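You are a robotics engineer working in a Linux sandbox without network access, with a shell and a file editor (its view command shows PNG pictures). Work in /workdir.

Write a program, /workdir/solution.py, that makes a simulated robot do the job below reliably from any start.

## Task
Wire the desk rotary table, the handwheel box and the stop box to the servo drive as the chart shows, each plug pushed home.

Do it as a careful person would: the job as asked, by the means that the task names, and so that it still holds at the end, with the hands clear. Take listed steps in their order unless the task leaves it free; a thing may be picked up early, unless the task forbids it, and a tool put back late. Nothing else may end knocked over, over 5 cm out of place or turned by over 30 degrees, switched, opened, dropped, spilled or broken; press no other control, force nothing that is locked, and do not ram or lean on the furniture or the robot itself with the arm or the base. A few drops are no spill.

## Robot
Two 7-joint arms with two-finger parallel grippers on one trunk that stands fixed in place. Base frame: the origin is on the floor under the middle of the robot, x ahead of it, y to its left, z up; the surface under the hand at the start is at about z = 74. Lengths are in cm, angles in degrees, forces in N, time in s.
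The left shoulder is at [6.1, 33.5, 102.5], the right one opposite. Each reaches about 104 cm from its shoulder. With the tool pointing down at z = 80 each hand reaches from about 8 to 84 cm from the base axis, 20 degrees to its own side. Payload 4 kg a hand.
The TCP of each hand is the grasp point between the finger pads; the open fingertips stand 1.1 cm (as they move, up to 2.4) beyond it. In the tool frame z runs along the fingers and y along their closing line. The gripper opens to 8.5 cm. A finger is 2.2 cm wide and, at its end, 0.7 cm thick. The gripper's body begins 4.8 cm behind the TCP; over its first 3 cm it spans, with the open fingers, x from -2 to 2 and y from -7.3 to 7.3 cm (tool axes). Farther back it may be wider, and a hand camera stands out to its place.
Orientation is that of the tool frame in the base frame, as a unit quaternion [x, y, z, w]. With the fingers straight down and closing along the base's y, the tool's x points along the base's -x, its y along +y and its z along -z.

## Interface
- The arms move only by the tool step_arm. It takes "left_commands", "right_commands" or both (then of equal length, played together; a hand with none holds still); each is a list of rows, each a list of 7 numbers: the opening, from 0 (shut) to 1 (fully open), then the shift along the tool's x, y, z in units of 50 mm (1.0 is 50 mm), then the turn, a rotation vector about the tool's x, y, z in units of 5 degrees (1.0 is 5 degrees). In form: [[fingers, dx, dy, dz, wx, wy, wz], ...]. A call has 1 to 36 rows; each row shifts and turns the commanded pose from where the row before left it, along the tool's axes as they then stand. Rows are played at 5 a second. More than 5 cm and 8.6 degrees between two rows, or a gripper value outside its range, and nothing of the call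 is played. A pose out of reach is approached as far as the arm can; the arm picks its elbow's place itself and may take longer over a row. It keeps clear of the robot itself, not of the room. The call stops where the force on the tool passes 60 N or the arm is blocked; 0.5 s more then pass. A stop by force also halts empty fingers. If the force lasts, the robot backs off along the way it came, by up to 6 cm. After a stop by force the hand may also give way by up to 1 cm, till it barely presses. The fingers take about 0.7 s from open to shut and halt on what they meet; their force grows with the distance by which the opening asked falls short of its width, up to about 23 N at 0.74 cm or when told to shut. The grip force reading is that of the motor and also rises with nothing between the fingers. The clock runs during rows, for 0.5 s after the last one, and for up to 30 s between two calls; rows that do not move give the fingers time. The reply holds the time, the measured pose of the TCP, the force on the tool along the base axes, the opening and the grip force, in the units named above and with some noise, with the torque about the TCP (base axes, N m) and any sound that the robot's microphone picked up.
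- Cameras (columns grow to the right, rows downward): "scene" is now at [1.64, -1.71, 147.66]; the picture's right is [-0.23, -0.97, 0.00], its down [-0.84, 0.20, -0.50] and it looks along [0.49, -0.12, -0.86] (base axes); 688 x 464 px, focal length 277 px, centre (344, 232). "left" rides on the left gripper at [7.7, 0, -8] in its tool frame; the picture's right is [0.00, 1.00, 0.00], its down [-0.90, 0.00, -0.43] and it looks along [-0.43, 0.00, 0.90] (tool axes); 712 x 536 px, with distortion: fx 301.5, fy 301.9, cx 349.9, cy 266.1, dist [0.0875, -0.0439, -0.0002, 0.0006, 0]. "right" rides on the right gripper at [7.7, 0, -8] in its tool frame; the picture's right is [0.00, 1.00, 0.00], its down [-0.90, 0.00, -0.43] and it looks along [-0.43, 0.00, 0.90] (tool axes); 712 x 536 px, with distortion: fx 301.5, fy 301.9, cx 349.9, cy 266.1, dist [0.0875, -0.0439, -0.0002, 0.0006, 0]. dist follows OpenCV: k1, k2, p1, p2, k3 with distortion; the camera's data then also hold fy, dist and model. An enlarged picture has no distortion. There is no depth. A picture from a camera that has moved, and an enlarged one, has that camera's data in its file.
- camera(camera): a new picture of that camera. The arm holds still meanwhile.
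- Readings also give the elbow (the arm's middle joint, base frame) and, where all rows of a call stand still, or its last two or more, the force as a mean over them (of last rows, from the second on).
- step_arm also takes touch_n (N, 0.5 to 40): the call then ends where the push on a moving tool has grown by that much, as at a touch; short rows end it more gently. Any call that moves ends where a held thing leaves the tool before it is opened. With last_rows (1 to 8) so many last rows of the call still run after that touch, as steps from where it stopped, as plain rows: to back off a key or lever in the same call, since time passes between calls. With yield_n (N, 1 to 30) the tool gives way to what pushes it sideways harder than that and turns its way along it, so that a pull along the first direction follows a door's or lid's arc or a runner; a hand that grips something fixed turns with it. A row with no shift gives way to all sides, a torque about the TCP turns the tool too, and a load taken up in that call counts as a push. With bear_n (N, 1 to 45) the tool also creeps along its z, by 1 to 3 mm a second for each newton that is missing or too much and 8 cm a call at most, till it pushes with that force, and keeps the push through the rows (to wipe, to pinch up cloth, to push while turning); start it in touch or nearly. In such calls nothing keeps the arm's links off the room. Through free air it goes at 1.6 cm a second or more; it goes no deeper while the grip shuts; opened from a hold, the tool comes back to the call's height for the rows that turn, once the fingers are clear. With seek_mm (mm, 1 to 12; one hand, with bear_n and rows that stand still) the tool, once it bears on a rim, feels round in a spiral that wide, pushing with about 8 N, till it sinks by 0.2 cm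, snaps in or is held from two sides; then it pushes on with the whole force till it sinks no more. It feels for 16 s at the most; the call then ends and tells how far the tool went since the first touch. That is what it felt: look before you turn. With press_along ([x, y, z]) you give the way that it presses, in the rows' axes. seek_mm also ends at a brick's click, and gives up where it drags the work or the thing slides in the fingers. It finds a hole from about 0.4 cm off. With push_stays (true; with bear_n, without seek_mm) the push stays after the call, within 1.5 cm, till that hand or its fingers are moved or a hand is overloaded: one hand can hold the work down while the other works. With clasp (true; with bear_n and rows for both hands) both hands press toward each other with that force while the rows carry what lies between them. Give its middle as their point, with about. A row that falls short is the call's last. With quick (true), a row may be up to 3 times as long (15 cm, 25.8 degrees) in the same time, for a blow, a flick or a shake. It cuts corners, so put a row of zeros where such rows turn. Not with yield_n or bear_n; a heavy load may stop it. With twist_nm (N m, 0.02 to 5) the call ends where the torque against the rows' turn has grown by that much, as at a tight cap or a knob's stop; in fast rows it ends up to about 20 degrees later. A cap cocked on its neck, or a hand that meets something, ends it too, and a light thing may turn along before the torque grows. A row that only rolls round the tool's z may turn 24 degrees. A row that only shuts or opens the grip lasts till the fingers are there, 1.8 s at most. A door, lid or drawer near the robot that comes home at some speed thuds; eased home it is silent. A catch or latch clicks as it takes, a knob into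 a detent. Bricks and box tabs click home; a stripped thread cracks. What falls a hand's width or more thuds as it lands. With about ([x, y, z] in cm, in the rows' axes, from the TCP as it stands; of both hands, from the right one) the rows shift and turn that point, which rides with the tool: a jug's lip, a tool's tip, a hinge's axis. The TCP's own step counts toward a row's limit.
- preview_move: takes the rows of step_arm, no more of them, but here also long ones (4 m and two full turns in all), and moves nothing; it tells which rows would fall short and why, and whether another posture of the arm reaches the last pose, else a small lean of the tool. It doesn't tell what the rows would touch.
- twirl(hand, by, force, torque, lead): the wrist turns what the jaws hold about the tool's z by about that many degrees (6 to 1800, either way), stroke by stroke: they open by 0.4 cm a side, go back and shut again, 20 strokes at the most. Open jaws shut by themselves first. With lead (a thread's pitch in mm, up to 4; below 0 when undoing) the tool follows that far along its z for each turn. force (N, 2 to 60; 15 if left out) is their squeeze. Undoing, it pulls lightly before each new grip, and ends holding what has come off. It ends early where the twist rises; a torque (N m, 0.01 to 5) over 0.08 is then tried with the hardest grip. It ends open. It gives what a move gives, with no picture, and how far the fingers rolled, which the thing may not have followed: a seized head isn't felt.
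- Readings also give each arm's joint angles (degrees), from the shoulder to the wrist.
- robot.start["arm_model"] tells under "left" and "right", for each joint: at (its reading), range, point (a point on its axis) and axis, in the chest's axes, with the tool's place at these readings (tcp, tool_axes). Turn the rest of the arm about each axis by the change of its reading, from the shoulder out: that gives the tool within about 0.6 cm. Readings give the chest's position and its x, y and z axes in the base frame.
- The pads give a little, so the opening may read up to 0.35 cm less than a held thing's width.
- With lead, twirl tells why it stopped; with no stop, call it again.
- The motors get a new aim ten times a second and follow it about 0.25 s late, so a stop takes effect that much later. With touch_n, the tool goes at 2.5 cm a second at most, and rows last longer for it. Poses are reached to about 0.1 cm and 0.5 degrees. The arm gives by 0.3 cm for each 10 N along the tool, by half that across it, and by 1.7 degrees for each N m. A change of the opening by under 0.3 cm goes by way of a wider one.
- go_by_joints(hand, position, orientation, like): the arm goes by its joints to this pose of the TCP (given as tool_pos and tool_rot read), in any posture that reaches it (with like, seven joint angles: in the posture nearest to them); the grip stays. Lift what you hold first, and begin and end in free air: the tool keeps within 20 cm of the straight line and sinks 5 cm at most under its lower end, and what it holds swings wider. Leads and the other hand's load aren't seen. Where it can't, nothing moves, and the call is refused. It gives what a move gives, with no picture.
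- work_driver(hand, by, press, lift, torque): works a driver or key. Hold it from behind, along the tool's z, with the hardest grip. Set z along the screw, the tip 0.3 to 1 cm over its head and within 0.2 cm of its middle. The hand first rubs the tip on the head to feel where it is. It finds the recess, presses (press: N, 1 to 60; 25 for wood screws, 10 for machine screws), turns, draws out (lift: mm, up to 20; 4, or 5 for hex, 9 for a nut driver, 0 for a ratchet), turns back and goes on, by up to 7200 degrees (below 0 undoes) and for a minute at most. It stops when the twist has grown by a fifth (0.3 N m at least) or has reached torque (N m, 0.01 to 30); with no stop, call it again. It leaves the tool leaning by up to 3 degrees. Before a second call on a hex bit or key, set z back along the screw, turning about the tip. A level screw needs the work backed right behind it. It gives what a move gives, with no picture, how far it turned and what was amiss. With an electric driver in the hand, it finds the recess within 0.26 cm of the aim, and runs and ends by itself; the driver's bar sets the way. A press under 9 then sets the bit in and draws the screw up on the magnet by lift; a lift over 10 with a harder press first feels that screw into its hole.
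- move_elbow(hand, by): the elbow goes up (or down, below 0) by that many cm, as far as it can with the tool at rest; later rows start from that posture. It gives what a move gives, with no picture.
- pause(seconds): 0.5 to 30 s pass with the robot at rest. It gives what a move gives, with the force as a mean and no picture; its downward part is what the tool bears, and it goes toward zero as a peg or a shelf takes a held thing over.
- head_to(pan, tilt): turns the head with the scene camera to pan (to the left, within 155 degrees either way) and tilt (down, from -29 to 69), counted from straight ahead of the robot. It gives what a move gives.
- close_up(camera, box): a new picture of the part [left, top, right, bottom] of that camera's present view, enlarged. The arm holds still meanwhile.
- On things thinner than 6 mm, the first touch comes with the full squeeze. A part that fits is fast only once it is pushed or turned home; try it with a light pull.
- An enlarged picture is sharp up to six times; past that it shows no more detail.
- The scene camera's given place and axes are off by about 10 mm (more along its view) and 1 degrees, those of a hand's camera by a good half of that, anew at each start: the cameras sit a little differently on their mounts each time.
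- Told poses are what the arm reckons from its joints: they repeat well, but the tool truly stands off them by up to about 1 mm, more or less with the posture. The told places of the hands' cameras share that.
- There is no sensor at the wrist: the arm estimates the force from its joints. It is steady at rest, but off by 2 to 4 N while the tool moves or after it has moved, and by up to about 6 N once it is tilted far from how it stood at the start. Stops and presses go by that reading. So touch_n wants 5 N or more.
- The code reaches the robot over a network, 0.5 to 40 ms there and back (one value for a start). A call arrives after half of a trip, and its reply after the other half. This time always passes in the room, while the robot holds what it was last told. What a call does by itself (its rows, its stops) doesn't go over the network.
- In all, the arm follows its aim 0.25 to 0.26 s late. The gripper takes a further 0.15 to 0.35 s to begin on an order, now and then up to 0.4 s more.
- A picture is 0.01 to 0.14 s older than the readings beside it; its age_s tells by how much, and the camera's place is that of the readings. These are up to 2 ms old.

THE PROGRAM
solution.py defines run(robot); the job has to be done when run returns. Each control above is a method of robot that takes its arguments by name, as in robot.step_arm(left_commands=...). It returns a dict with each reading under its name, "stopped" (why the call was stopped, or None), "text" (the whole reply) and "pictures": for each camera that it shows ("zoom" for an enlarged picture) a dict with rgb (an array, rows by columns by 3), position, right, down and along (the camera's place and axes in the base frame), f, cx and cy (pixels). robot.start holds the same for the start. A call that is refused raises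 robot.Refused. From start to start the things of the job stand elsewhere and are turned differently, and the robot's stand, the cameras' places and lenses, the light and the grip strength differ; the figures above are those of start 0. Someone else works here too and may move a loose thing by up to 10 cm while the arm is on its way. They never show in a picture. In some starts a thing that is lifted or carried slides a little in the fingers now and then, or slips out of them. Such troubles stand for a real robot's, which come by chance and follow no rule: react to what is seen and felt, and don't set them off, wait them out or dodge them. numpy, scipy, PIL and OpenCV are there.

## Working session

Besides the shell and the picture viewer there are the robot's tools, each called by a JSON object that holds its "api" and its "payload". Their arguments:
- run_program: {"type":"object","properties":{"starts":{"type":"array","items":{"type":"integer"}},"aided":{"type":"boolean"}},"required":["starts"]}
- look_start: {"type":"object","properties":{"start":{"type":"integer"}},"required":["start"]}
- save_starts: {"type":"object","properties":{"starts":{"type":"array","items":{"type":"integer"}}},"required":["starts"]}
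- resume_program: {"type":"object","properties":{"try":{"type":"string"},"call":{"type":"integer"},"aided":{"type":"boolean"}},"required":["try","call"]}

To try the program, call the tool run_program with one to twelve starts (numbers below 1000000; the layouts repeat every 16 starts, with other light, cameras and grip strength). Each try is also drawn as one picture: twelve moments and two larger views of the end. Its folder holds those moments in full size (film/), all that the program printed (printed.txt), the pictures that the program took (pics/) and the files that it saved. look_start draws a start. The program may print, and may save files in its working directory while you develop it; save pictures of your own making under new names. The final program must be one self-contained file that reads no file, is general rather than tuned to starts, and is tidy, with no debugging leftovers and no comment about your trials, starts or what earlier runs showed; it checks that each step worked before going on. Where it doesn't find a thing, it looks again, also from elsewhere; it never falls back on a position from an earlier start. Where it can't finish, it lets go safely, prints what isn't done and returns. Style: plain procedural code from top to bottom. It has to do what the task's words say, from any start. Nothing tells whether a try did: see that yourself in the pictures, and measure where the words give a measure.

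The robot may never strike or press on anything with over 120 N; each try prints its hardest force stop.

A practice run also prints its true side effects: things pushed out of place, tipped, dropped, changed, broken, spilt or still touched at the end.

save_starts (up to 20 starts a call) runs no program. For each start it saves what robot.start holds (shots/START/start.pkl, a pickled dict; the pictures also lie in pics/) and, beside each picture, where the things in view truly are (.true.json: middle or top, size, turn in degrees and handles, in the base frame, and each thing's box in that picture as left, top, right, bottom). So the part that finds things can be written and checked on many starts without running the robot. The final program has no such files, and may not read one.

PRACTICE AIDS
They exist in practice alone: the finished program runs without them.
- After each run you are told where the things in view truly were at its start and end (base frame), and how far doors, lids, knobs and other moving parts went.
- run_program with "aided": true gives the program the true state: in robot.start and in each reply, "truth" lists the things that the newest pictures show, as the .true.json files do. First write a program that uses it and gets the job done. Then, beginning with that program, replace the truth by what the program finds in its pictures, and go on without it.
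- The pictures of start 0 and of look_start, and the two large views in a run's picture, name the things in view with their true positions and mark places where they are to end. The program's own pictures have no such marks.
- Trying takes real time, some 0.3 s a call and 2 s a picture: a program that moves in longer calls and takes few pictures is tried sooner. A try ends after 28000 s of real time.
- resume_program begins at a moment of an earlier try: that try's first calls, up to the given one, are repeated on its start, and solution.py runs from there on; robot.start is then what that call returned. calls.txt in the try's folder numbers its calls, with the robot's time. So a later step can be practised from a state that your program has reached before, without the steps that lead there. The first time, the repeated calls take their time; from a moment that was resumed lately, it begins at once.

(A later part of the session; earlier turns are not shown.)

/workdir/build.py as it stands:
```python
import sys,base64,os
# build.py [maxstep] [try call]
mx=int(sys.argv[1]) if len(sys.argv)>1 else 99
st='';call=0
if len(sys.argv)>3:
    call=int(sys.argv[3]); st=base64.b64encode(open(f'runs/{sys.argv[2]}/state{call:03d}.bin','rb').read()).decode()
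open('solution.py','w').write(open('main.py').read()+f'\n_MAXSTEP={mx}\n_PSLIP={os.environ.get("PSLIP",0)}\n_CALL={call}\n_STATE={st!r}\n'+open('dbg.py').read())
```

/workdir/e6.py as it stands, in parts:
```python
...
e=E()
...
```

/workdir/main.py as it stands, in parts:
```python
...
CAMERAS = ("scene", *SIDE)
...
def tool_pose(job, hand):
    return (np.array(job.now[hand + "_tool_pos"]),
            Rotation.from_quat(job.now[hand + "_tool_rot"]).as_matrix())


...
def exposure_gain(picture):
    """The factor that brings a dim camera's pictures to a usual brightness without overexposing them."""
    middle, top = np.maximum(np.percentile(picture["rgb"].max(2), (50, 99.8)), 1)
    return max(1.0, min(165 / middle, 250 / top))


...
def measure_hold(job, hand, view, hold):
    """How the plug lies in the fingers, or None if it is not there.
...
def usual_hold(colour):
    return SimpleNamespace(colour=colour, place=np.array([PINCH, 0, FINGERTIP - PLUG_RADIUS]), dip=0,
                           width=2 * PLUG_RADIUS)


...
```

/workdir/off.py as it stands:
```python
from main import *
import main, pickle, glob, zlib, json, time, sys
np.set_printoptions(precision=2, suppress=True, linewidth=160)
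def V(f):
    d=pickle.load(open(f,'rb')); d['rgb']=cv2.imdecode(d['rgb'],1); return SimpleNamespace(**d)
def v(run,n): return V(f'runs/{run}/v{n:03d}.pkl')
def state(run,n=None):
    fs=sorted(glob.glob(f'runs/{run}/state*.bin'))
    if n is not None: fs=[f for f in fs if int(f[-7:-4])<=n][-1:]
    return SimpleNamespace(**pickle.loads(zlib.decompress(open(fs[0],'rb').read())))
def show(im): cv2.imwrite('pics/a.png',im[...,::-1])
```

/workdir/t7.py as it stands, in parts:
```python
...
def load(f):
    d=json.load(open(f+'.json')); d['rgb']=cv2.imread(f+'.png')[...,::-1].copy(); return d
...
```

```bash
cd /workdir && grep -n "  hold\|   fit" runs/021_start208000/log.txt | cut -c1-170 | head -30; python3 - <<'E'
from off import *
import glob
gs={}
for f in glob.glob('shots/*/start.pkl'):
    s=pickle.load(open(f,'rb'))
    for c in CAMERAS: gs[(f.split('/')[1],c)]=exposure_gain(s['pictures'][c])
print([(k,round(g,2)) for k,g in sorted(gs.items(),key=lambda e:-e[1])[:8]], np.mean([g==1 for g in gs.values()]))
g=gs[('208000','left')]
_fp=main.fit_plug
def fp(*a):
    r=_fp(*a)
    if len(r[0])==3: print('    fit',r[0],round(r[1],2))
    return r
main.fit_plug=fp
for n in (153,173,192):
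    for gain in (1,g):
        w=v('021_start208000',n); w.rgb=cv2.convertScaleAbs(w.rgb,alpha=gain)
        job=SimpleNamespace(now=w.now)
        h=main.measure_hold(job,'left',w,usual_hold('green'))
        p,R=tool_pose(job,'left')
        print(n,round(gain,2),h and (h.place,h.dip),[R.T@(np.array(t['centre'])-p) for t in w.truth if t['name']=='green plug' and np.linalg.norm(t['centre']-p)<5])
E
```

```text
182:   fit [-0.50 0.01 1.59] 0.93
183:  hold 145 {colour=green place=[-0.53 0.01 1.75] dip=0.00 width=1.44} true [[[-0.60 -0.08 1.72] 90]]
194:   fit [-0.67 -0.03 3.19] 0.55
195:  hold 153 None true [[[-0.78 -0.04 1.74] 90]]
222:   fit [-0.53 -0.03 3.65] 0.58
223:  hold 173 None true [[[-0.66 -0.01 1.75] 90]]
249:   fit [-0.66 -0.04 3.43] 0.61
250:  hold 192 None true [[[-0.83 0.03 1.77] 90]]
[(('208000', 'left'), np.float64(1.91)), (('40001', 'scene'), np.float64(1.2)), (('40103', 'right'), np.float64(1.15)), (('12800', 'left'), np.float64(1.11)), (('40137', 'right'), np.float64(1.1)), (('6', 'left'), np.float64(1.09)), (('40239', 'scene'), np.float64(1.08)), (('14', 'left'), np.float64(1.08))] 0.7559523809523809
    fit [-0.59 -0.03  3.88] 0.55
153 1 None [array([-0.78, -0.04,  1.74])]
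    fit [-0.6  -0.02  2.85] 0.84
153 1.91 (array([-0.65, -0.01,  1.68]), np.float64(0.0)) [array([-0.78, -0.04,  1.74])]
    fit [-0.48 -0.03  4.12] 0.58
173 1 None [array([-0.66, -0.01,  1.75])]
    fit [-0.49 -0.02  2.99] 0.85
173 1.91 (array([-0.54, -0.  ,  1.68]), np.float64(0.0)) [array([-0.66, -0.01,  1.75])]
    fit [-0.58 -0.04  4.05] 0.6
192 1 None [array([-0.83,  0.03,  1.77])]
    fit [-0.6  -0.02  2.81] 0.86
192 1.91 (array([-0.62, -0.01,  1.68]), np.float64(0.0)) [array([-0.83,  0.03,  1.77])]
```

```bash
cd /workdir && cp main.py main_v8.py && python3 build.py && tail -5 solution.py | cut -c1-100
```

```text
        _ST['n'] += _CALL
        _G['new_job'] = lambda r: job
        for n in ('look_around', 'find_sockets'): _G[n] = lambda *a: True
    try: _run(robot)
    except KeyboardInterrupt: print('cut')
```

{"api": "run_program", "payload": {"starts": [208000,40001,40018,40188], "aided": true}}

```text
start 208000: the program ran to its end; ended at 460 s after 288 calls; force stops 0; side effects: none; picture: runs/024_start208000/film.png
truly, at the start (base frame, cm): orange lead middle [43.0, -11.6, 74.3]; orange plug middle [46.2, 10.4, 74.7], turned -9.0 degrees; orange plug middle [41.6, -33.7, 74.7], turned 1.0 degrees; green lead middle [40.3, -1.5, 74.3]; green plug middle [45.2, 20.2, 74.7], turned -13.0 degrees; green plug middle [35.7, -23.2, 74.7], turned -13.0 degrees; blue lead middle [39.1, -18.7, 74.3]; blue plug middle [39.8, 3.5, 74.7], turned 77.0 degrees; blue plug middle [38.9, -40.9, 74.7], turned 2.0 degrees; yellow lead middle [27.9, -21.8, 74.3]; yellow plug middle [29.9, 0.4, 74.7], turned -5.0 degrees; yellow plug middle [26.1, -43.9, 74.7], turned -5.0 degrees; wiring chart middle [70.5, -7.4, 91.4], turned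 -80.0 degrees
truly, at the end (base frame, cm): orange lead middle [37.1, 3.4, 76.6]; orange plug middle [47.7, 15.1, 78.2], turned -71.0 degrees; orange plug middle [47.7, -8.0, 78.2], turned -91.0 degrees; green lead middle [36.0, 3.3, 76.0]; green plug middle [47.7, 8.9, 78.2], turned -156.0 degrees; green plug middle [47.7, -2.0, 78.2], turned 97.0 degrees; blue lead middle [36.1, -25.1, 76.0]; blue plug middle [47.7, -20.0, 78.2], turned -128.0 degrees; blue plug middle [47.7, -30.5, 78.2], turned 74.0 degrees; yellow lead middle [37.8, -27.3, 76.8]; yellow plug middle [47.7, -14.0, 78.2], turned -69.0 degrees; yellow plug middle [47.7, -40.7, 78.2], turned 49.0 degrees; magnet rotor middle [31.5, 50.0, 76.1], turned -90.0 degrees; motor stator middle [42.5, 71.0, 77.6], turned -90.0 degrees; new disc middle [39.5, -76.0, 76.2], turned -90.0 degrees; disc carrier middle [39.5, -76.0, 75.1], turned -90.0 degrees
All plugs are home.

start 40001: the program ran to its end; ended at 466 s after 302 calls; force stops 0; side effects: none; picture: runs/024_start40001/film.png
truly, at the start (base frame, cm): orange lead middle [60.0, 14.1, 74.3]; orange plug middle [61.8, 36.2, 74.7], turned -5.0 degrees; orange plug middle [58.6, -8.1, 74.7], turned -5.0 degrees; green lead middle [53.0, 14.3, 74.3]; green plug middle [53.5, 36.5, 74.7], turned -2.0 degrees; green plug middle [53.7, -7.9, 74.7], turned 4.0 degrees; blue lead middle [49.3, -11.0, 74.3]; blue plug middle [46.3, 11.0, 74.7], turned 8.0 degrees; blue plug middle [52.6, -32.9, 74.7], turned 8.0 degrees; yellow lead middle [50.2, 1.7, 74.3]; yellow plug middle [48.4, 23.8, 74.7], turned 3.0 degrees; yellow plug middle [52.5, -20.5, 74.7], turned 5.0 degrees; wiring chart middle [83.5, -0.6, 91.4],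 turned -90.0 degrees
truly, at the end (base frame, cm): orange lead middle [52.1, 18.4, 76.6]; orange plug middle [62.7, 30.1, 78.2], turned -135.0 degrees; orange plug middle [62.7, 7.0, 78.2], turned -87.0 degrees; green lead middle [51.0, 18.4, 76.1]; green plug middle [62.7, 23.9, 78.2], turned 43.0 degrees; green plug middle [62.7, 13.0, 78.2], turned 91.0 degrees; blue lead middle [51.0, -10.1, 76.2]; blue plug middle [62.7, -5.0, 78.2], turned 115.0 degrees; blue plug middle [62.7, -15.5, 78.2], turned -67.0 degrees; yellow lead middle [53.0, -12.4, 76.1]; yellow plug middle [62.7, 1.0, 78.2], turned 105.0 degrees; yellow plug middle [62.7, -25.7, 78.2], turned -74.0 degrees; magnet rotor middle [46.5, 65.0, 76.1], turned -90.0 degrees; cracked disc middle [44.5, -69.0, 74.8], turned -90.0 degrees; new disc middle [54.5, -61.0, 76.2], turned -90.0 degrees; disc carrier middle [54.5, -61.0, 75.1], turned -90.0 degrees
All plugs are home.

start 40018: the program ran to its end; ended at 418 s after 269 calls; force stops 0; side effects: none; picture: runs/024_start40018/film.png
truly, at the start (base frame, cm): orange lead middle [48.3, -10.9, 74.4]; orange plug middle [46.8, 11.2, 74.8], turned 96.0 degrees; orange plug middle [49.0, -33.1, 74.7], turned 2.0 degrees; green lead middle [47.2, 0.4, 74.3]; green plug middle [49.2, 22.5, 74.7], turned -5.0 degrees; green plug middle [45.4, -21.8, 74.7], turned -6.0 degrees; blue lead middle [37.4, -12.5, 74.3]; blue plug middle [38.2, 9.7, 74.7], turned -2.0 degrees; blue plug middle [37.0, -34.7, 74.7], turned -2.0 degrees; yellow lead middle [30.0, -16.2, 74.3]; yellow plug middle [29.1, 5.9, 74.7], turned 2.0 degrees; yellow plug middle [31.2, -38.4, 74.7], turned 2.0 degrees; wiring chart middle [73.6, 1.5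, 91.4], turned -85.0 degrees
truly, at the end (base frame, cm): orange lead middle [42.1, 8.5, 76.4]; orange plug middle [52.7, 20.1, 78.1], turned -164.0 degrees; orange plug middle [52.7, -3.0, 78.2], turned 73.0 degrees; green lead middle [41.1, 8.3, 76.0]; green plug middle [52.7, 13.9, 78.2], turned -92.0 degrees; green plug middle [52.7, 3.0, 78.2], turned -11.0 degrees; blue lead middle [41.0, -20.1, 76.0]; blue plug middle [52.7, -15.0, 78.2], turned -155.0 degrees; blue plug middle [52.7, -25.5, 78.2], turned -22.0 degrees; yellow lead middle [42.8, -22.3, 76.7]; yellow plug middle [52.7, -9.0, 78.2], turned -70.0 degrees; yellow plug middle [52.7, -35.7, 78.2], turned 91.0 degrees; magnet rotor middle [36.5, 55.0, 76.1], turned -90.0 degrees; new disc middle [44.5, -71.0, 76.2], turned -90.0 degrees; disc carrier middle [44.5, -71.0, 75.1], turned -90.0 degrees; cracked disc middle [34.5, -79.0, 74.8], turned -90.0 degrees
All plugs are home.

start 40188: the program ran to its end; ended at 401 s after 263 calls; force stops 0; side effects: none; picture: runs/024_start40188/film.png
truly, at the start (base frame, cm): orange lead middle [49.7, -6.5, 74.3]; orange plug middle [50.0, 15.7, 74.7], turned -1.0 degrees; orange plug middle [49.7, -28.7, 74.7], turned -1.0 degrees; green lead middle [45.7, 3.4, 74.3]; green plug middle [46.2, 25.6, 74.7], turned -1.0 degrees; green plug middle [45.6, -18.8, 74.7], turned -1.0 degrees; blue lead middle [39.4, -23.2, 74.3]; blue plug middle [38.5, -1.0, 74.7], turned 2.0 degrees; blue plug middle [40.6, -45.3, 74.7], turned 2.0 degrees; yellow lead middle [31.7, -4.0, 74.3]; yellow plug middle [33.4, 18.1, 74.7], turned -5.0 degrees; yellow plug middle [30.2, -26.2, 74.7], turned -5.0 degrees; wiring chart middle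 [79.7, -14.7, 91.4], turned -93.0 degrees
truly, at the end (base frame, cm): orange lead middle [42.4, 3.1, 75.9]; orange plug middle [52.7, 15.1, 78.2], turned -91.0 degrees; orange plug middle [52.7, -8.0, 78.2], turned -89.0 degrees; green lead middle [41.0, 3.3, 76.2]; green plug middle [52.7, 8.9, 78.2], turned -51.0 degrees; green plug middle [52.7, -2.0, 78.2], turned 92.0 degrees; blue lead middle [41.0, -25.1, 76.1]; blue plug middle [52.7, -20.0, 78.2], turned 93.0 degrees; blue plug middle [52.7, -30.5, 78.2], turned -80.0 degrees; yellow lead middle [42.8, -27.3, 76.8]; yellow plug middle [52.7, -14.0, 78.2], turned -101.0 degrees; yellow plug middle [52.7, -40.7, 78.2], turned 97.0 degrees; magnet rotor middle [36.5, 50.0, 76.1], turned -90.0 degrees; motor stator middle [47.5, 71.0, 77.6], turned -90.0 degrees; new disc middle [44.5, -76.0, 76.2], turned -90.0 degrees; disc carrier middle [44.5, -76.0, 75.1], turned -90.0 degrees
All plugs are home.
```

```bash
cd /workdir && cp main.py solution.py; for d in runs/0{19,20,21,22,23,24}_*; do echo "$d $(date -u -r $d/film.png +%H:%M) log=$([ -f $d/log.txt ] && echo y || echo n) calls=$(wc -l < $d/calls.txt) :: $(tail -1 $d/printed.txt | cut -c1-90)"; done; ls runs | cut -c1-3 | uniq -c | tr '\n' ';'; echo; ls -la runs/019_* | head -14; ls -lt --time-style=+%H:%M | head -14
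```

```text
runs/019_start112007 00:00 log=n calls=262 :: All plugs are home.
runs/019_start160011 00:00 log=n calls=312 :: All plugs are home.
runs/019_start273602 00:00 log=n calls=262 :: All plugs are home.
runs/019_start321606 00:00 log=n calls=285 :: All plugs are home.
runs/019_start435214 00:00 log=n calls=285 :: All plugs are home.
runs/019_start483210 00:00 log=n calls=292 :: All plugs are home.
runs/019_start596815 00:00 log=n calls=288 :: All plugs are home.
runs/019_start644808 00:00 log=n calls=276 :: All plugs are home.
runs/019_start758404 00:00 log=n calls=285 :: All plugs are home.
runs/019_start806403 00:00 log=n calls=285 :: All plugs are home.
runs/019_start920005 00:00 log=n calls=276 :: All plugs are home.
runs/019_start968013 00:00 log=n calls=285 :: All plugs are home.
runs/020_start208000 00:00 log=n calls=759 :: Not done: no plug is home in the device socket of the green lead.
runs/020_start369601 00:00 log=n calls=262 :: All plugs are home.
runs/020_start531209 00:00 log=n calls=262 :: All plugs are home.
runs/020_start692812 00:00 log=n calls=279 :: All plugs are home.
runs/021_start208000 00:00 log=y calls=198 :: cut
runs/022_*  log=n calls= :: 
runs/023_*  log=n calls= :: 
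runs/024_start208000 00:00 log=y calls=288 :: All plugs are home.
runs/024_start40001 00:00 log=y calls=302 :: All plugs are home.
runs/024_start40018 00:00 log=y calls=269 :: All plugs are home.
runs/024_start40188 00:00 log=y calls=263 :: All plugs are home.
      1 002;      1 003;     12 004;      1 005;      1 006;      1 007;      3 008;      5 009;      4 010;      1 011;      8 012;     10 013;      6 014;      6 015;      1 016;      1 017;      1 018;     12 019;      4 020;      1 021;      4 024;
runs/019_start112007:
total 1520
drwxr-xr-x  4 agent agent    4096 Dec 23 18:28 .
drwxr-xr-x 86 agent agent    4096 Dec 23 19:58 ..
-rw-r--r--  1 agent agent    5243 Jan  1  1970 calls.txt
drwxr-xr-x  2 agent agent    4096 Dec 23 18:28 film
-rw-r--r--  1 agent agent 1457657 Jan  1  1970 film.png
drwxr-xr-x  2 agent agent    4096 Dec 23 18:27 pics
-rw-r--r--  1 agent agent      20 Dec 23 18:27 printed.txt
-rw-r--r--  1 agent agent   67501 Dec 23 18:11 solution.py

runs/019_start160011:
total 1564
drwxr-xr-x  4 agent agent    4096 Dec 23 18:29 .
total 804
-rw-r--r--  1 agent agent 67939 20:15 solution.py
drwxr-xr-x 86 agent agent  4096 19:58 runs
-rw-r--r--  1 agent agent 67939 19:58 main_v8.py
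-rw-r--r--  1 agent agent 67939 19:55 main.py
drwxr-xr-x 58 agent agent  4096 19:49 shots
-rw-r--r--  1 agent agent   845 19:43 expo.py
-rw-r--r--  1 agent agent   176 17:58 fake.py
-rw-r--r--  1 agent agent 67501 17:58 main_v7.py
-rw-r--r--  1 agent agent  5988 17:58 dbg.py
-rw-r--r--  1 agent agent  2014 17:58 e6.py
-rw-r--r--  1 agent agent   957 17:51 e5.py
-rw-r--r--  1 agent agent     0 16:43 log.txtdate: 'runs/022_*/film.png': No such file or directory
bash: runs/022_*/calls.txt: No such file or directory
tail: cannot open 'runs/022_*/printed.txt' for reading: No such file or directory
date: 'runs/023_*/film.png': No such file or directory
bash: runs/023_*/calls.txt: No such file or directory
tail: cannot open 'runs/023_*/printed.txt' for reading: No such file or directory
```

```bash
cd /workdir && ls -d runs/004_* | tr '\n' ' '; d=$(ls -d runs/004_* | head -1); ls $d; wc -l $d/solution.py $d/calls.txt; head -c 600 $d/calls.txt; echo; head -c 400 $d/printed.txt; echo; tail -25 $d/solution.py | cut -c1-140; ls $d/pics | head -8; for r in 002 003 004 005 006 007 008 009 010 011 012 013 014 015 016 017 018 019 020 021 024; do d=$(ls -d runs/${r}_* | head -1); echo -n "$r:$(ls $d/pics | grep -c true) "; done
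```

```text
runs/004_start1 runs/004_start10 runs/004_start11 runs/004_start13 runs/004_start14 runs/004_start15 runs/004_start2 runs/004_start3 runs/004_start4 runs/004_start5 runs/004_start6 runs/004_start7 calls.txt
film
film.png
pics
printed.txt
solution.py
  47 runs/004_start1/solution.py
   8 runs/004_start1/calls.txt
  55 total
1 4.0 s step_arm
2 6.3 s step_arm
3 7.3 s head_to
4 7.3 s camera
5 7.4 s close_up
6 7.4 s close_up
7 7.4 s close_up
8 7.5 s close_up

[ 66.7 -26.3  79. ] [-80.3, 52.2, -115.6, 101.2, 46.9, 102.5, 175.1] [-59.4, 4.6, -34.0, 101.9, 2.6, 74.0, 174.7]

    d=np.asarray(P,float)-pic['position']; z=d@pic['along']
    return np.stack([pic['cx']+pic['f']*(d@pic['right'])/z, pic['cy']+pic.get('fy',pic['f'])*(d@pic['down'])/z],-1)
def onz(pic,uv,z):
    r=pic['along']+pic['right']*(uv[0]-pic['cx'])/pic['f']+pic['down']*(uv[1]-pic['cy'])/pic['f']
    return pic['position']+r*(z-pic['position'][2])/r[2]
def zoom(robot,cam,pic,pts):
    uv=proj(pic,pts); h,w=pic['rgb'].shape[:2]
    b=[max(0,uv[:,0].min()),max(0,uv[:,1].min()),min(w,uv[:,0].max()),min(h,uv[:,1].max())]
    return robot.close_up(camera=cam,box=[int(v) for v in b])['pictures']['zoom']
def run(robot):
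    S['r']=robot.start
    move(robot,'left',[35,48,105],ori(-30),1)
    move(robot,'right',[35,-48,105],ori(-30),1)
    r=robot.head_to(pan=0,tilt=52)
    pic=robot.camera(camera='scene')['pictures']['scene']
    hsv=cv2.cvtColor(pic['rgb'],cv2.COLOR_RGB2HSV)
    m=((hsv[...,0]>17)&(hsv[...,0]<32)&(hsv[...,1]>170)&(hsv[...,2]>90)).astype(np.uint8)
    m=cv2.morphologyEx(m,cv2.MORPH_OPEN,np.ones((5,5)))
    n,l,st,c=cv2.connectedComponentsWithStats(m); i=1+np.argmax(st[1:,4])
    p=onz(pic,c[i],79)
    zoom(robot,'scene',pic,p+np.array([[-12,-8,-5],[-12,56,-5],[8,-8,6],[8,56,6]]))
    zoom(robot,'scene',pic,p+np.array([[8,-15,-5],[8,60,-5],[25,-15,32],[25,60,32]]))
    zoom(robot,'scene',pic,p+np.array([[-36,-18,-5],[-36,28,-5],[0,-18,3],[0,28,3]]))
    zoom(robot,'scene',pic,p+np.array([[-36,22,-5],[-36,68,-5],[0,22,3],[0,68,3]]))
    print(p.round(1), S['r']['left_joint angles'],S['r']['right_joint angles'])
000_left.json
000_left.png
000_right.json
000_right.png
000_scene.json
000_scene.png
005_scene.json
005_scene.png
002:0 003:0 004:0 005:0 006:0 007:0 008:0 009:0 010:0 011:0 012:0 013:0 014:0 015:0 016:0 017:0 018:0 019:0 020:0 021:0 024:0 ls: cannot access 'runs/011_start10/pics': No such file or directory
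```

```bash
cd /workdir && for d in runs/024_*; do echo $d; grep "   fit" $d/log.txt | awk '{printf "%s ", $NF}'; echo; grep -c "^STEP" $d/log.txt; grep "picked None\|plugged False\|EXC\|hold [0-9]* None\|push False" $d/log.txt | cut -c1-100; grep "^adjust" $d/log.txt | tail -1 | cut -c1-60; grep "  gap" $d/log.txt | tail -8 | awk '{printf "%s ", $4}'; echo; done
```

```text
runs/024_start208000
0.93 0.86 0.96 0.90 0.89 0.93 0.95 0.96 
8
adjust [5 6 6 8 7 6 5 5] 0.51 [48.96 -11.41 73.97] 0.13 [-0.
-0.09 -0.04 -0.06 -0.06 -0.06 -0.05 -0.06 -0.05 
runs/024_start40001
0.88 0.89 0.96 0.90 0.94 0.93 0.96 0.97 
9
adjust [5 4 6 7 6 7 6 5] 0.77 [63.91 3.63 73.88] 0.16 [-0.19
-0.09 -0.11 -0.11 -0.11 -0.10 -0.08 -0.08 -0.12 
runs/024_start40018
0.93 0.94 0.94 0.94 0.96 0.94 0.97 0.94 
8
  picked None
adjust [5 5 7 6 6 6 5 5] 0.48 [53.93 -6.40 73.99] 0.16 [-0.2
-0.02 -0.08 -0.05 -0.09 -0.11 -0.06 -0.06 -0.10 
runs/024_start40188
0.94 0.92 0.97 0.95 0.94 0.94 0.99 0.93 
7
adjust [5 5 6 6 5 6 6 5] 0.60 [53.96 -11.44 73.96] -0.03 [0.
-0.07 -0.09 -0.08 -0.07 -0.07 -0.08 -0.08 -0.07 
```

```bash
cd /workdir && cmp main.py solution.py && echo same && python3 -m py_compile solution.py && grep -nE "open\(|imwrite|pickle|truth|start [0-9]" solution.py; awk 'length>120' solution.py | wc -l
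```

```text
same
0
```

{"api": "run_program", "payload": {"starts": [777008,123457,250018,333331,414100,505061,616166,707079,818184,909097,88010,171211], "aided": false}}

```text
start 777008: the program ran to its end; ended at 450 s after 288 calls; force stops 0; side effects: none; picture: runs/025_start777008/film.png
truly, at the start (base frame, cm): orange lead middle [43.0, -11.6, 74.3]; orange plug middle [46.2, 10.4, 74.7], turned -9.0 degrees; orange plug middle [41.6, -33.7, 74.7], turned 1.0 degrees; green lead middle [40.3, -1.5, 74.3]; green plug middle [45.2, 20.2, 74.7], turned -13.0 degrees; green plug middle [35.7, -23.2, 74.7], turned -13.0 degrees; blue lead middle [39.1, -18.7, 74.3]; blue plug middle [39.8, 3.5, 74.7], turned 77.0 degrees; blue plug middle [38.9, -40.9, 74.7], turned 2.0 degrees; yellow lead middle [27.9, -21.8, 74.3]; yellow plug middle [29.9, 0.4, 74.7], turned -5.0 degrees; yellow plug middle [26.1, -43.9, 74.7], turned -5.0 degrees; wiring chart middle [70.5, -7.4, 91.4], turned -80.0 degrees
truly, at the end (base frame, cm): orange lead middle [37.1, 3.5, 76.5]; orange plug middle [47.7, 15.1, 78.2], turned -63.0 degrees; orange plug middle [47.7, -8.0, 78.1], turned -10.0 degrees; green lead middle [36.0, 3.3, 76.0]; green plug middle [47.7, 8.9, 78.2], turned -82.0 degrees; green plug middle [47.7, -2.0, 78.1], turned 0.0 degrees; blue lead middle [36.0, -25.1, 76.0]; blue plug middle [47.7, -20.0, 78.2], turned 151.0 degrees; blue plug middle [47.7, -30.5, 78.2], turned 61.0 degrees; yellow lead middle [37.8, -27.4, 76.7]; yellow plug middle [47.7, -14.0, 78.2], turned 83.0 degrees; yellow plug middle [47.7, -40.7, 78.2], turned -94.0 degrees; magnet rotor middle [31.5, 50.0, 76.1], turned -90.0 degrees; motor stator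 middle [42.5, 71.0, 77.6], turned -90.0 degrees; new disc middle [39.5, -76.0, 76.2], turned -90.0 degrees; disc carrier middle [39.5, -76.0, 75.1], turned -90.0 degrees
All plugs are home.

start 123457: the program ran to its end; ended at 420 s after 279 calls; force stops 0; side effects: none; picture: runs/025_start123457/film.png
truly, at the start (base frame, cm): orange lead middle [60.0, 14.1, 74.3]; orange plug middle [61.8, 36.2, 74.7], turned -5.0 degrees; orange plug middle [58.6, -8.1, 74.7], turned -5.0 degrees; green lead middle [53.0, 14.3, 74.3]; green plug middle [53.5, 36.5, 74.7], turned -2.0 degrees; green plug middle [53.7, -7.9, 74.7], turned 4.0 degrees; blue lead middle [49.3, -11.0, 74.3]; blue plug middle [46.3, 11.0, 74.7], turned 8.0 degrees; blue plug middle [52.6, -32.9, 74.7], turned 8.0 degrees; yellow lead middle [50.2, 1.7, 74.3]; yellow plug middle [48.4, 23.8, 74.7], turned 3.0 degrees; yellow plug middle [52.5, -20.5, 74.7], turned 5.0 degrees; wiring chart middle [83.5, -0.6, 91.4], turned -90.0 degrees
truly, at the end (base frame, cm): orange lead middle [52.1, 18.4, 76.6]; orange plug middle [62.7, 30.1, 78.2], turned -116.0 degrees; orange plug middle [62.7, 7.0, 78.2], turned -89.0 degrees; green lead middle [51.0, 18.4, 76.1]; green plug middle [62.7, 23.9, 78.2], turned -47.0 degrees; green plug middle [62.7, 13.0, 78.2], turned 91.0 degrees; blue lead middle [51.0, -10.2, 76.1]; blue plug middle [62.7, -5.0, 78.2], turned -105.0 degrees; blue plug middle [62.7, -15.5, 78.2], turned 55.0 degrees; yellow lead middle [53.0, -12.4, 76.1]; yellow plug middle [62.7, 1.0, 78.2], turned 80.0 degrees; yellow plug middle [62.7, -25.7, 78.2], turned 70.0 degrees; magnet rotor middle [46.5, 65.0, 76.1], turned -90.0 degrees; cracked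 disc middle [44.5, -69.0, 74.8], turned -90.0 degrees; new disc middle [54.5, -61.0, 76.2], turned -90.0 degrees; disc carrier middle [54.5, -61.0, 75.1], turned -90.0 degrees
All plugs are home.

start 250018: the program ran to its end; ended at 410 s after 263 calls; force stops 0; side effects: none; picture: runs/025_start250018/film.png
truly, at the start (base frame, cm): orange lead middle [48.3, -10.9, 74.4]; orange plug middle [46.8, 11.2, 74.8], turned 96.0 degrees; orange plug middle [49.0, -33.1, 74.7], turned 2.0 degrees; green lead middle [47.2, 0.4, 74.3]; green plug middle [49.2, 22.5, 74.7], turned -5.0 degrees; green plug middle [45.4, -21.7, 74.7], turned -6.0 degrees; blue lead middle [37.4, -12.4, 74.3]; blue plug middle [38.2, 9.7, 74.7], turned -2.0 degrees; blue plug middle [37.0, -34.6, 74.7], turned -2.0 degrees; yellow lead middle [30.0, -16.2, 74.3]; yellow plug middle [29.1, 6.0, 74.7], turned 2.0 degrees; yellow plug middle [31.2, -38.4, 74.7], turned 2.0 degrees; wiring chart middle [73.6, 1.5, 91.4], turned -85.0 degrees
truly, at the end (base frame, cm): orange lead middle [42.1, 8.5, 76.5]; orange plug middle [52.7, 20.1, 78.2], turned 169.0 degrees; orange plug middle [52.7, -3.0, 78.2], turned -101.0 degrees; green lead middle [41.1, 8.4, 76.0]; green plug middle [52.7, 13.9, 78.2], turned -91.0 degrees; green plug middle [52.7, 3.0, 78.2], turned 66.0 degrees; blue lead middle [41.1, -20.1, 76.0]; blue plug middle [52.7, -15.0, 78.2], turned 96.0 degrees; blue plug middle [52.7, -25.5, 78.2], turned -80.0 degrees; yellow lead middle [42.8, -22.3, 76.7]; yellow plug middle [52.7, -9.0, 78.2], turned -155.0 degrees; yellow plug middle [52.7, -35.7, 78.2], turned -56.0 degrees; magnet rotor middle [36.5, 55.0, 76.1], turned -90.0 degrees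; new disc middle [44.5, -71.0, 76.2], turned -90.0 degrees; disc carrier middle [44.5, -71.0, 75.1], turned -90.0 degrees; cracked disc middle [34.5, -79.0, 74.8], turned -90.0 degrees
All plugs are home.

start 333331: the program ran to its end; ended at 442 s after 286 calls; force stops 0; side effects: none; picture: runs/025_start333331/film.png
truly, at the start (base frame, cm): orange lead middle [44.7, -1.4, 74.6]; orange plug middle [47.5, 20.6, 74.7], turned 4.0 degrees; orange plug middle [41.5, -23.4, 74.7], turned -6.0 degrees; green lead middle [47.4, 6.4, 74.3]; green plug middle [50.5, 28.3, 74.7], turned -6.0 degrees; green plug middle [45.4, -15.5, 74.7], turned -4.0 degrees; blue lead middle [44.2, 5.6, 74.4]; blue plug middle [38.3, 27.0, 74.7], turned 15.0 degrees; blue plug middle [50.1, -15.7, 74.7], turned 14.0 degrees; yellow lead middle [29.9, -5.8, 74.3]; yellow plug middle [30.5, 16.4, 74.7], turned -2.0 degrees; yellow plug middle [29.5, -28.0, 74.7], turned -2.0 degrees; wiring chart middle [76.1, -4.1, 91.4], turned -88.0 degrees; motor cover middle [54.0, 61.5, 75.0], turned -70.0 degrees
truly, at the end (base frame, cm): orange lead middle [42.1, 18.5, 76.5]; orange plug middle [52.7, 30.1, 78.2], turned -165.0 degrees; orange plug middle [52.7, 7.0, 78.2], turned 21.0 degrees; green lead middle [41.0, 18.3, 76.0]; green plug middle [52.7, 23.9, 78.2], turned -160.0 degrees; green plug middle [52.7, 13.0, 78.2], turned 72.0 degrees; blue lead middle [41.1, -10.2, 76.0]; blue plug middle [52.7, -5.0, 78.2], turned 84.0 degrees; blue plug middle [52.7, -15.5, 78.2], turned -60.0 degrees; yellow lead middle [42.8, -12.3, 76.7]; yellow plug middle [52.7, 1.0, 78.2], turned 123.0 degrees; yellow plug middle [52.7, -25.7, 78.2], turned -20.0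 degrees; magnet rotor middle [36.5, 65.0, 76.1], turned -90.0 degrees; cracked disc middle [34.5, -69.0, 74.8], turned -90.0 degrees; new disc middle [44.5, -61.0, 76.2], turned -90.0 degrees; disc carrier middle [44.5, -61.0, 75.1], turned -90.0 degrees
All plugs are home.

start 414100: the program ran to its end; ended at 447 s after 285 calls; force stops 0; side effects: none; picture: runs/025_start414100/film.png
truly, at the start (base frame, cm): orange lead middle [52.8, -8.7, 74.3]; orange plug middle [54.1, 13.2, 74.7], turned 10.0 degrees; orange plug middle [49.1, -30.5, 74.7], turned -10.0 degrees; green lead middle [51.3, 8.3, 74.3]; green plug middle [54.3, 30.3, 74.7], turned -6.0 degrees; green plug middle [46.2, -13.2, 74.7], turned -21.0 degrees; blue lead middle [42.6, -3.4, 74.3]; blue plug middle [41.4, 18.8, 74.7], turned 3.0 degrees; blue plug middle [44.1, -25.5, 74.7], turned 3.0 degrees; yellow lead middle [33.4, -6.5, 74.3]; yellow plug middle [33.3, 15.7, 74.7], turned 0.0 degrees; yellow plug middle [33.7, -28.7, 74.7], turned 0.0 degrees
truly, at the end (base frame, cm): orange lead middle [47.1, 8.5, 76.5]; orange plug middle [57.7, 20.1, 78.2], turned 172.0 degrees; orange plug middle [57.7, -3.0, 78.2], turned 48.0 degrees; green lead middle [46.1, 8.4, 76.0]; green plug middle [57.7, 13.9, 78.2], turned 142.0 degrees; green plug middle [57.7, 3.0, 78.2], turned -11.0 degrees; blue lead middle [46.0, -20.1, 76.0]; blue plug middle [57.7, -15.0, 78.2], turned 98.0 degrees; blue plug middle [57.7, -25.5, 78.2], turned -5.0 degrees; yellow lead middle [47.8, -22.3, 76.7]; yellow plug middle [57.7, -9.0, 78.2], turned -116.0 degrees; yellow plug middle [57.7, -35.7, 78.2], turned 59.0 degrees; magnet rotor middle [41.5, 55.0, 76.1], turned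 -90.0 degrees; cracked disc middle [39.5, -79.0, 74.8], turned -90.0 degrees; new disc middle [49.5, -71.0, 76.2], turned -90.0 degrees; disc carrier middle [49.5, -71.0, 75.1], turned -90.0 degrees
All plugs are home.

start 505061: the program ran to its end; ended at 445 s after 290 calls; force stops 0; side effects: none; picture: runs/025_start505061/film.png
truly, at the start (base frame, cm): orange lead middle [60.9, 5.1, 74.3]; orange plug middle [60.6, 27.3, 74.7], turned 1.0 degrees; orange plug middle [61.4, -17.1, 74.7], turned 1.0 degrees; green lead middle [52.9, 6.9, 74.3]; green plug middle [49.9, 28.7, 74.7], turned 10.0 degrees; green plug middle [57.0, -14.9, 74.7], turned 11.0 degrees; blue lead middle [46.7, -16.2, 74.3]; blue plug middle [46.5, 6.0, 74.7], turned 1.0 degrees; blue plug middle [47.2, -38.4, 74.7], turned 1.0 degrees; yellow lead middle [50.4, -2.7, 74.3]; yellow plug middle [48.0, 19.2, 74.7], turned 0.0 degrees; yellow plug middle [55.4, -24.2, 74.7], turned 11.0 degrees
truly, at the end (base frame, cm): orange lead middle [52.1, 8.5, 76.5]; orange plug middle [62.7, 20.1, 78.2], turned 129.0 degrees; orange plug middle [62.7, -3.0, 78.1], turned -5.0 degrees; green lead middle [51.0, 8.4, 76.0]; green plug middle [62.7, 13.9, 78.2], turned 178.0 degrees; green plug middle [62.7, 3.0, 78.2], turned 30.0 degrees; blue lead middle [51.0, -20.1, 76.0]; blue plug middle [62.7, -15.0, 78.2], turned 89.0 degrees; blue plug middle [62.7, -25.5, 78.1], turned 0.0 degrees; yellow lead middle [52.8, -22.3, 76.8]; yellow plug middle [62.7, -9.0, 78.2], turned 93.0 degrees; yellow plug middle [62.7, -35.7, 78.2], turned -141.0 degrees; magnet rotor middle [46.5, 55.0, 76.1], turned -90.0 degrees; cracked disc middle [44.5, -79.0, 74.8],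 turned -90.0 degrees; new disc middle [54.5, -71.0, 76.2], turned -90.0 degrees; disc carrier middle [54.5, -71.0, 75.1], turned -90.0 degrees
All plugs are home.

start 616166: the program ran to its end; ended at 445 s after 285 calls; force stops 0; side effects: none; picture: runs/025_start616166/film.png
truly, at the start (base frame, cm): orange lead middle [43.4, -15.7, 74.3]; orange plug middle [44.5, 6.5, 74.7], turned -3.0 degrees; orange plug middle [42.5, -37.9, 74.7], turned -3.0 degrees; green lead middle [36.3, -5.5, 74.3]; green plug middle [32.9, 16.4, 74.7], turned 9.0 degrees; green plug middle [39.9, -27.2, 74.7], turned 7.0 degrees; blue lead middle [33.7, -13.3, 74.4]; blue plug middle [35.7, 8.5, 74.7], turned 7.0 degrees; blue plug middle [35.1, -34.9, 74.7], turned 17.0 degrees; yellow lead middle [26.9, -24.4, 74.3]; yellow plug middle [29.7, -2.4, 74.7], turned -8.0 degrees; yellow plug middle [24.3, -46.4, 74.7], turned -8.0 degrees; wiring chart middle [74.2, -7.7, 91.4], turned -93.0 degrees
truly, at the end (base frame, cm): orange lead middle [37.1, 3.5, 76.6]; orange plug middle [47.7, 15.1, 78.2], turned 113.0 degrees; orange plug middle [47.7, -8.0, 78.2], turned 7.0 degrees; green lead middle [36.1, 3.3, 76.0]; green plug middle [47.7, 8.9, 78.2], turned -151.0 degrees; green plug middle [47.7, -2.0, 78.2], turned -89.0 degrees; blue lead middle [36.1, -25.1, 76.0]; blue plug middle [47.7, -20.0, 78.2], turned 117.0 degrees; blue plug middle [47.7, -30.5, 78.2], turned -39.0 degrees; yellow lead middle [37.8, -27.3, 76.7]; yellow plug middle [47.7, -14.0, 78.2], turned 103.0 degrees; yellow plug middle [47.7, -40.7, 78.2], turned 96.0 degrees; magnet rotor middle [31.5, 50.0, 76.1], turned -90.0 degrees; motor stator middle [42.5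, 71.0, 77.6], turned -90.0 degrees; new disc middle [39.5, -76.0, 76.2], turned -90.0 degrees; disc carrier middle [39.5, -76.0, 75.1], turned -90.0 degrees
All plugs are home.

start 707079: the program ran to its end; ended at 420 s after 265 calls; force stops 0; side effects: none; picture: runs/025_start707079/film.png
truly, at the start (base frame, cm): orange lead middle [44.6, 20.8, 74.3]; orange plug middle [46.7, 42.9, 74.7], turned -5.0 degrees; orange plug middle [42.8, -1.3, 74.7], turned -5.0 degrees; green lead middle [38.6, 21.4, 74.3]; green plug middle [41.7, 43.4, 74.7], turned -8.0 degrees; green plug middle [35.8, -0.6, 74.7], turned -8.0 degrees; blue lead middle [44.9, 4.2, 74.3]; blue plug middle [43.1, 26.3, 74.8], turned 94.0 degrees; blue plug middle [45.4, -18.0, 74.7], turned 1.0 degrees; yellow lead middle [30.4, -2.0, 74.3]; yellow plug middle [25.1, 19.6, 74.7], turned 14.0 degrees; yellow plug middle [36.0, -23.4, 74.7], turned 14.0 degrees; wiring chart middle [73.3, 9.4, 91.4], turned -95.0 degrees; motor cover middle [49.0, 66.5, 75.0], turned -70.0 degrees
truly, at the end (base frame, cm): orange lead middle [37.1, 23.5, 76.5]; orange plug middle [47.7, 35.1, 78.2], turned -130.0 degrees; orange plug middle [47.7, 12.0, 78.2], turned -70.0 degrees; green lead middle [36.0, 23.3, 76.0]; green plug middle [47.7, 28.9, 78.2], turned -171.0 degrees; green plug middle [47.7, 18.0, 78.2], turned -39.0 degrees; blue lead middle [36.0, -5.1, 76.0]; blue plug middle [47.7, 0.0, 78.2], turned -169.0 degrees; blue plug middle [47.7, -10.5, 78.2], turned 50.0 degrees; yellow lead middle [37.8, -7.3, 76.7]; yellow plug middle [47.7, 6.0, 78.2], turned -156.0 degrees; yellow plug middle [47.7, -20.7, 78.2], turned -9.0 degrees; cracked disc middle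 [29.5, -64.0, 74.8], turned -90.0 degrees; new disc middle [39.5, -56.0, 76.2], turned -90.0 degrees; magnet rotor middle [31.5, 70.0, 76.1], turned -90.0 degrees; disc carrier middle [39.5, -56.0, 75.1], turned -90.0 degrees
All plugs are home.

start 818184: the program ran to its end; ended at 455 s after 285 calls; force stops 0; side effects: none; picture: runs/025_start818184/film.png
truly, at the start (base frame, cm): orange lead middle [51.8, -4.3, 74.3]; orange plug middle [51.8, 17.9, 74.7], turned 0.0 degrees; orange plug middle [52.1, -26.5, 74.7], turned 0.0 degrees; green lead middle [40.6, 3.4, 74.6]; green plug middle [46.4, 24.4, 74.7], turned -12.0 degrees; green plug middle [40.0, -18.1, 74.7], turned 16.0 degrees; blue lead middle [44.0, -7.1, 74.3]; blue plug middle [42.1, 14.6, 74.7], turned 104.0 degrees; blue plug middle [42.0, -29.2, 74.7], turned -9.0 degrees; yellow lead middle [37.4, -11.8, 74.3]; yellow plug middle [40.2, 10.3, 74.7], turned -44.0 degrees; yellow plug middle [34.8, -33.8, 74.7], turned -8.0 degrees; wiring chart middle [78.0, -1.1, 91.4], turned -94.0 degrees; motor cover middle [59.0, 51.5, 75.0], turned -70.0 degrees
truly, at the end (base frame, cm): orange lead middle [47.1, 8.5, 76.6]; orange plug middle [57.7, 20.1, 78.3], turned 22.0 degrees; orange plug middle [57.7, -3.0, 78.2], turned -81.0 degrees; green lead middle [46.0, 8.4, 76.0]; green plug middle [57.7, 13.9, 78.2], turned 130.0 degrees; green plug middle [57.7, 3.0, 78.2], turned -10.0 degrees; blue lead middle [46.0, -20.1, 76.1]; blue plug middle [57.7, -15.0, 78.2], turned 94.0 degrees; blue plug middle [57.7, -25.5, 78.2], turned 111.0 degrees; yellow lead middle [47.8, -22.3, 76.7]; yellow plug middle [57.7, -9.0, 78.2], turned -167.0 degrees; yellow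 plug middle [57.7, -35.7, 78.2], turned 77.0 degrees; magnet rotor middle [41.5, 55.0, 76.1], turned -90.0 degrees; cracked disc middle [39.5, -79.0, 74.8], turned -90.0 degrees; new disc middle [49.5, -71.0, 76.2], turned -90.0 degrees; disc carrier middle [49.5, -71.0, 75.1], turned -90.0 degrees
All plugs are home.

start 909097: the program ran to its end; ended at 399 s after 262 calls; force stops 0; side effects: none; picture: runs/025_start909097/film.png
truly, at the start (base frame, cm): orange lead middle [49.0, 4.6, 74.3]; orange plug middle [48.0, 26.7, 74.7], turned -1.0 degrees; orange plug middle [50.1, -17.5, 74.7], turned -1.0 degrees; green lead middle [45.6, -4.1, 74.5]; green plug middle [50.6, 17.5, 74.7], turned -9.0 degrees; green plug middle [40.5, -25.7, 74.7], turned 165.0 degrees; blue lead middle [34.6, 3.0, 74.3]; blue plug middle [32.9, 25.1, 74.7], turned 4.0 degrees; blue plug middle [36.6, -19.1, 74.7], turned 5.0 degrees; yellow lead middle [40.2, -16.0, 74.3]; yellow plug middle [36.4, 5.8, 74.7], turned 4.0 degrees; yellow plug middle [45.6, -37.5, 74.7], turned 13.0 degrees; wiring chart middle [76.9, 8.9, 91.4], turned -92.0 degrees
truly, at the end (base frame, cm): orange lead middle [42.2, 13.4, 76.3]; orange plug middle [52.7, 25.1, 78.2], turned -114.0 degrees; orange plug middle [52.7, 2.0, 78.2], turned -88.0 degrees; green lead middle [41.1, 13.1, 75.9]; green plug middle [52.7, 18.9, 78.2], turned -90.0 degrees; green plug middle [52.7, 8.0, 78.2], turned -90.0 degrees; blue lead middle [41.0, -15.1, 76.1]; blue plug middle [52.7, -10.0, 78.2], turned -154.0 degrees; blue plug middle [52.7, -20.5, 78.2], turned -33.0 degrees; yellow lead middle [43.0, -17.4, 76.0]; yellow plug middle [52.7, -4.0, 78.2], turned 134.0 degrees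; yellow plug middle [52.7, -30.7, 78.2], turned 30.0 degrees; magnet rotor middle [36.5, 60.0, 76.1], turned -90.0 degrees; new disc middle [44.5, -66.0, 76.2], turned -90.0 degrees; cracked disc middle [34.5, -74.0, 74.8], turned -90.0 degrees; disc carrier middle [44.5, -66.0, 75.1], turned -90.0 degrees
All plugs are home.

start 88010: the program ran to its end; ended at 489 s after 315 calls; force stops 0; side effects: none; picture: runs/025_start88010/film.png
truly, at the start (base frame, cm): orange lead middle [45.7, 3.7, 74.3]; orange plug middle [46.6, 25.8, 74.8], turned 85.0 degrees; orange plug middle [44.8, -18.5, 74.7], turned -3.0 degrees; green lead middle [47.8, 22.6, 74.3]; green plug middle [54.5, 43.8, 74.7], turned -19.0 degrees; green plug middle [41.2, 1.3, 74.7], turned -19.0 degrees; blue lead middle [35.7, 13.9, 74.3]; blue plug middle [33.5, 35.9, 74.7], turned 6.0 degrees; blue plug middle [38.2, -8.2, 74.7], turned 6.0 degrees; yellow lead middle [31.4, -3.6, 74.3]; yellow plug middle [32.3, 18.5, 74.7], turned -3.0 degrees; yellow plug middle [30.7, -25.8, 74.7], turned -3.0 degrees; wiring chart middle [75.2, 19.2, 91.4], turned -83.0 degrees
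truly, at the end (base frame, cm): orange lead middle [42.1, 23.5, 76.5]; orange plug middle [52.7, 35.1, 78.2], turned -102.0 degrees; orange plug middle [52.7, 12.0, 78.2], turned 113.0 degrees; green lead middle [41.1, 23.3, 76.0]; green plug middle [52.7, 28.9, 78.2], turned -91.0 degrees; green plug middle [52.7, 18.0, 78.2], turned -91.0 degrees; blue lead middle [41.1, -5.1, 76.0]; blue plug middle [52.7, 0.0, 78.2], turned 122.0 degrees; blue plug middle [52.7, -10.5, 78.2], turned 61.0 degrees; yellow lead middle [42.8, -7.3, 76.8]; yellow plug middle [52.7, 6.0, 78.2], turned -163.0 degrees; yellow plug middle [52.7, -20.7, 78.2], turned -110.0 degrees; cracked disc middle [34.5, -64.0, 74.8], turned -90.0 degrees; magnet rotor middle [36.5, 70.0, 76.1], turned -90.0 degrees; new disc middle [44.5, -56.0, 76.2], turned -90.0 degrees; disc carrier middle [44.5, -56.0, 75.1], turned -90.0 degrees
All plugs are home.

start 171211: the program ran to its end; ended at 442 s after 290 calls; force stops 0; side effects: none; picture: runs/025_start171211/film.png
truly, at the start (base frame, cm): orange lead middle [43.3, -15.7, 74.3]; orange plug middle [43.1, 6.4, 74.8], turned 89.0 degrees; orange plug middle [44.5, -37.7, 74.7], turned 1.0 degrees; green lead middle [38.6, 10.4, 74.5]; green plug middle [33.6, 31.6, 74.7], turned 16.0 degrees; green plug middle [47.5, -9.6, 74.8], turned 114.0 degrees; blue lead middle [44.5, -2.3, 74.4]; blue plug middle [44.8, 19.7, 74.7], turned 1.0 degrees; blue plug middle [46.1, -24.3, 74.7], turned 7.0 degrees; yellow lead middle [28.1, -7.9, 74.3]; yellow plug middle [30.9, 14.1, 74.7], turned -8.0 degrees; yellow plug middle [25.4, -30.0, 74.7], turned -8.0 degrees; wiring chart middle [69.2, -6.3, 91.4], turned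 -92.0 degrees
truly, at the end (base frame, cm): orange lead middle [37.1, 8.5, 76.6]; orange plug middle [47.7, 20.1, 78.2], turned -150.0 degrees; orange plug middle [47.7, -3.0, 78.2], turned -81.0 degrees; green lead middle [36.1, 8.3, 76.1]; green plug middle [47.7, 13.9, 78.2], turned -59.0 degrees; green plug middle [47.7, 3.0, 78.2], turned -71.0 degrees; blue lead middle [36.1, -20.5, 76.0]; blue plug middle [47.7, -15.0, 78.2], turned 137.0 degrees; blue plug middle [47.7, -25.5, 78.2], turned -108.0 degrees; yellow lead middle [37.8, -22.3, 76.7]; yellow plug middle [47.7, -9.0, 78.1], turned 178.0 degrees; yellow plug middle [47.7, -35.7, 78.2], turned -147.0 degrees; magnet rotor middle [31.5, 55.0, 76.1], turned -90.0 degrees; new disc middle [39.5, -71.0, 76.2], turned -90.0 degrees; disc carrier middle [39.5, -71.0, 75.1], turned -90.0 degrees; cracked disc middle [29.5, -79.0, 74.8], turned -90.0 degrees
All plugs are home.
```

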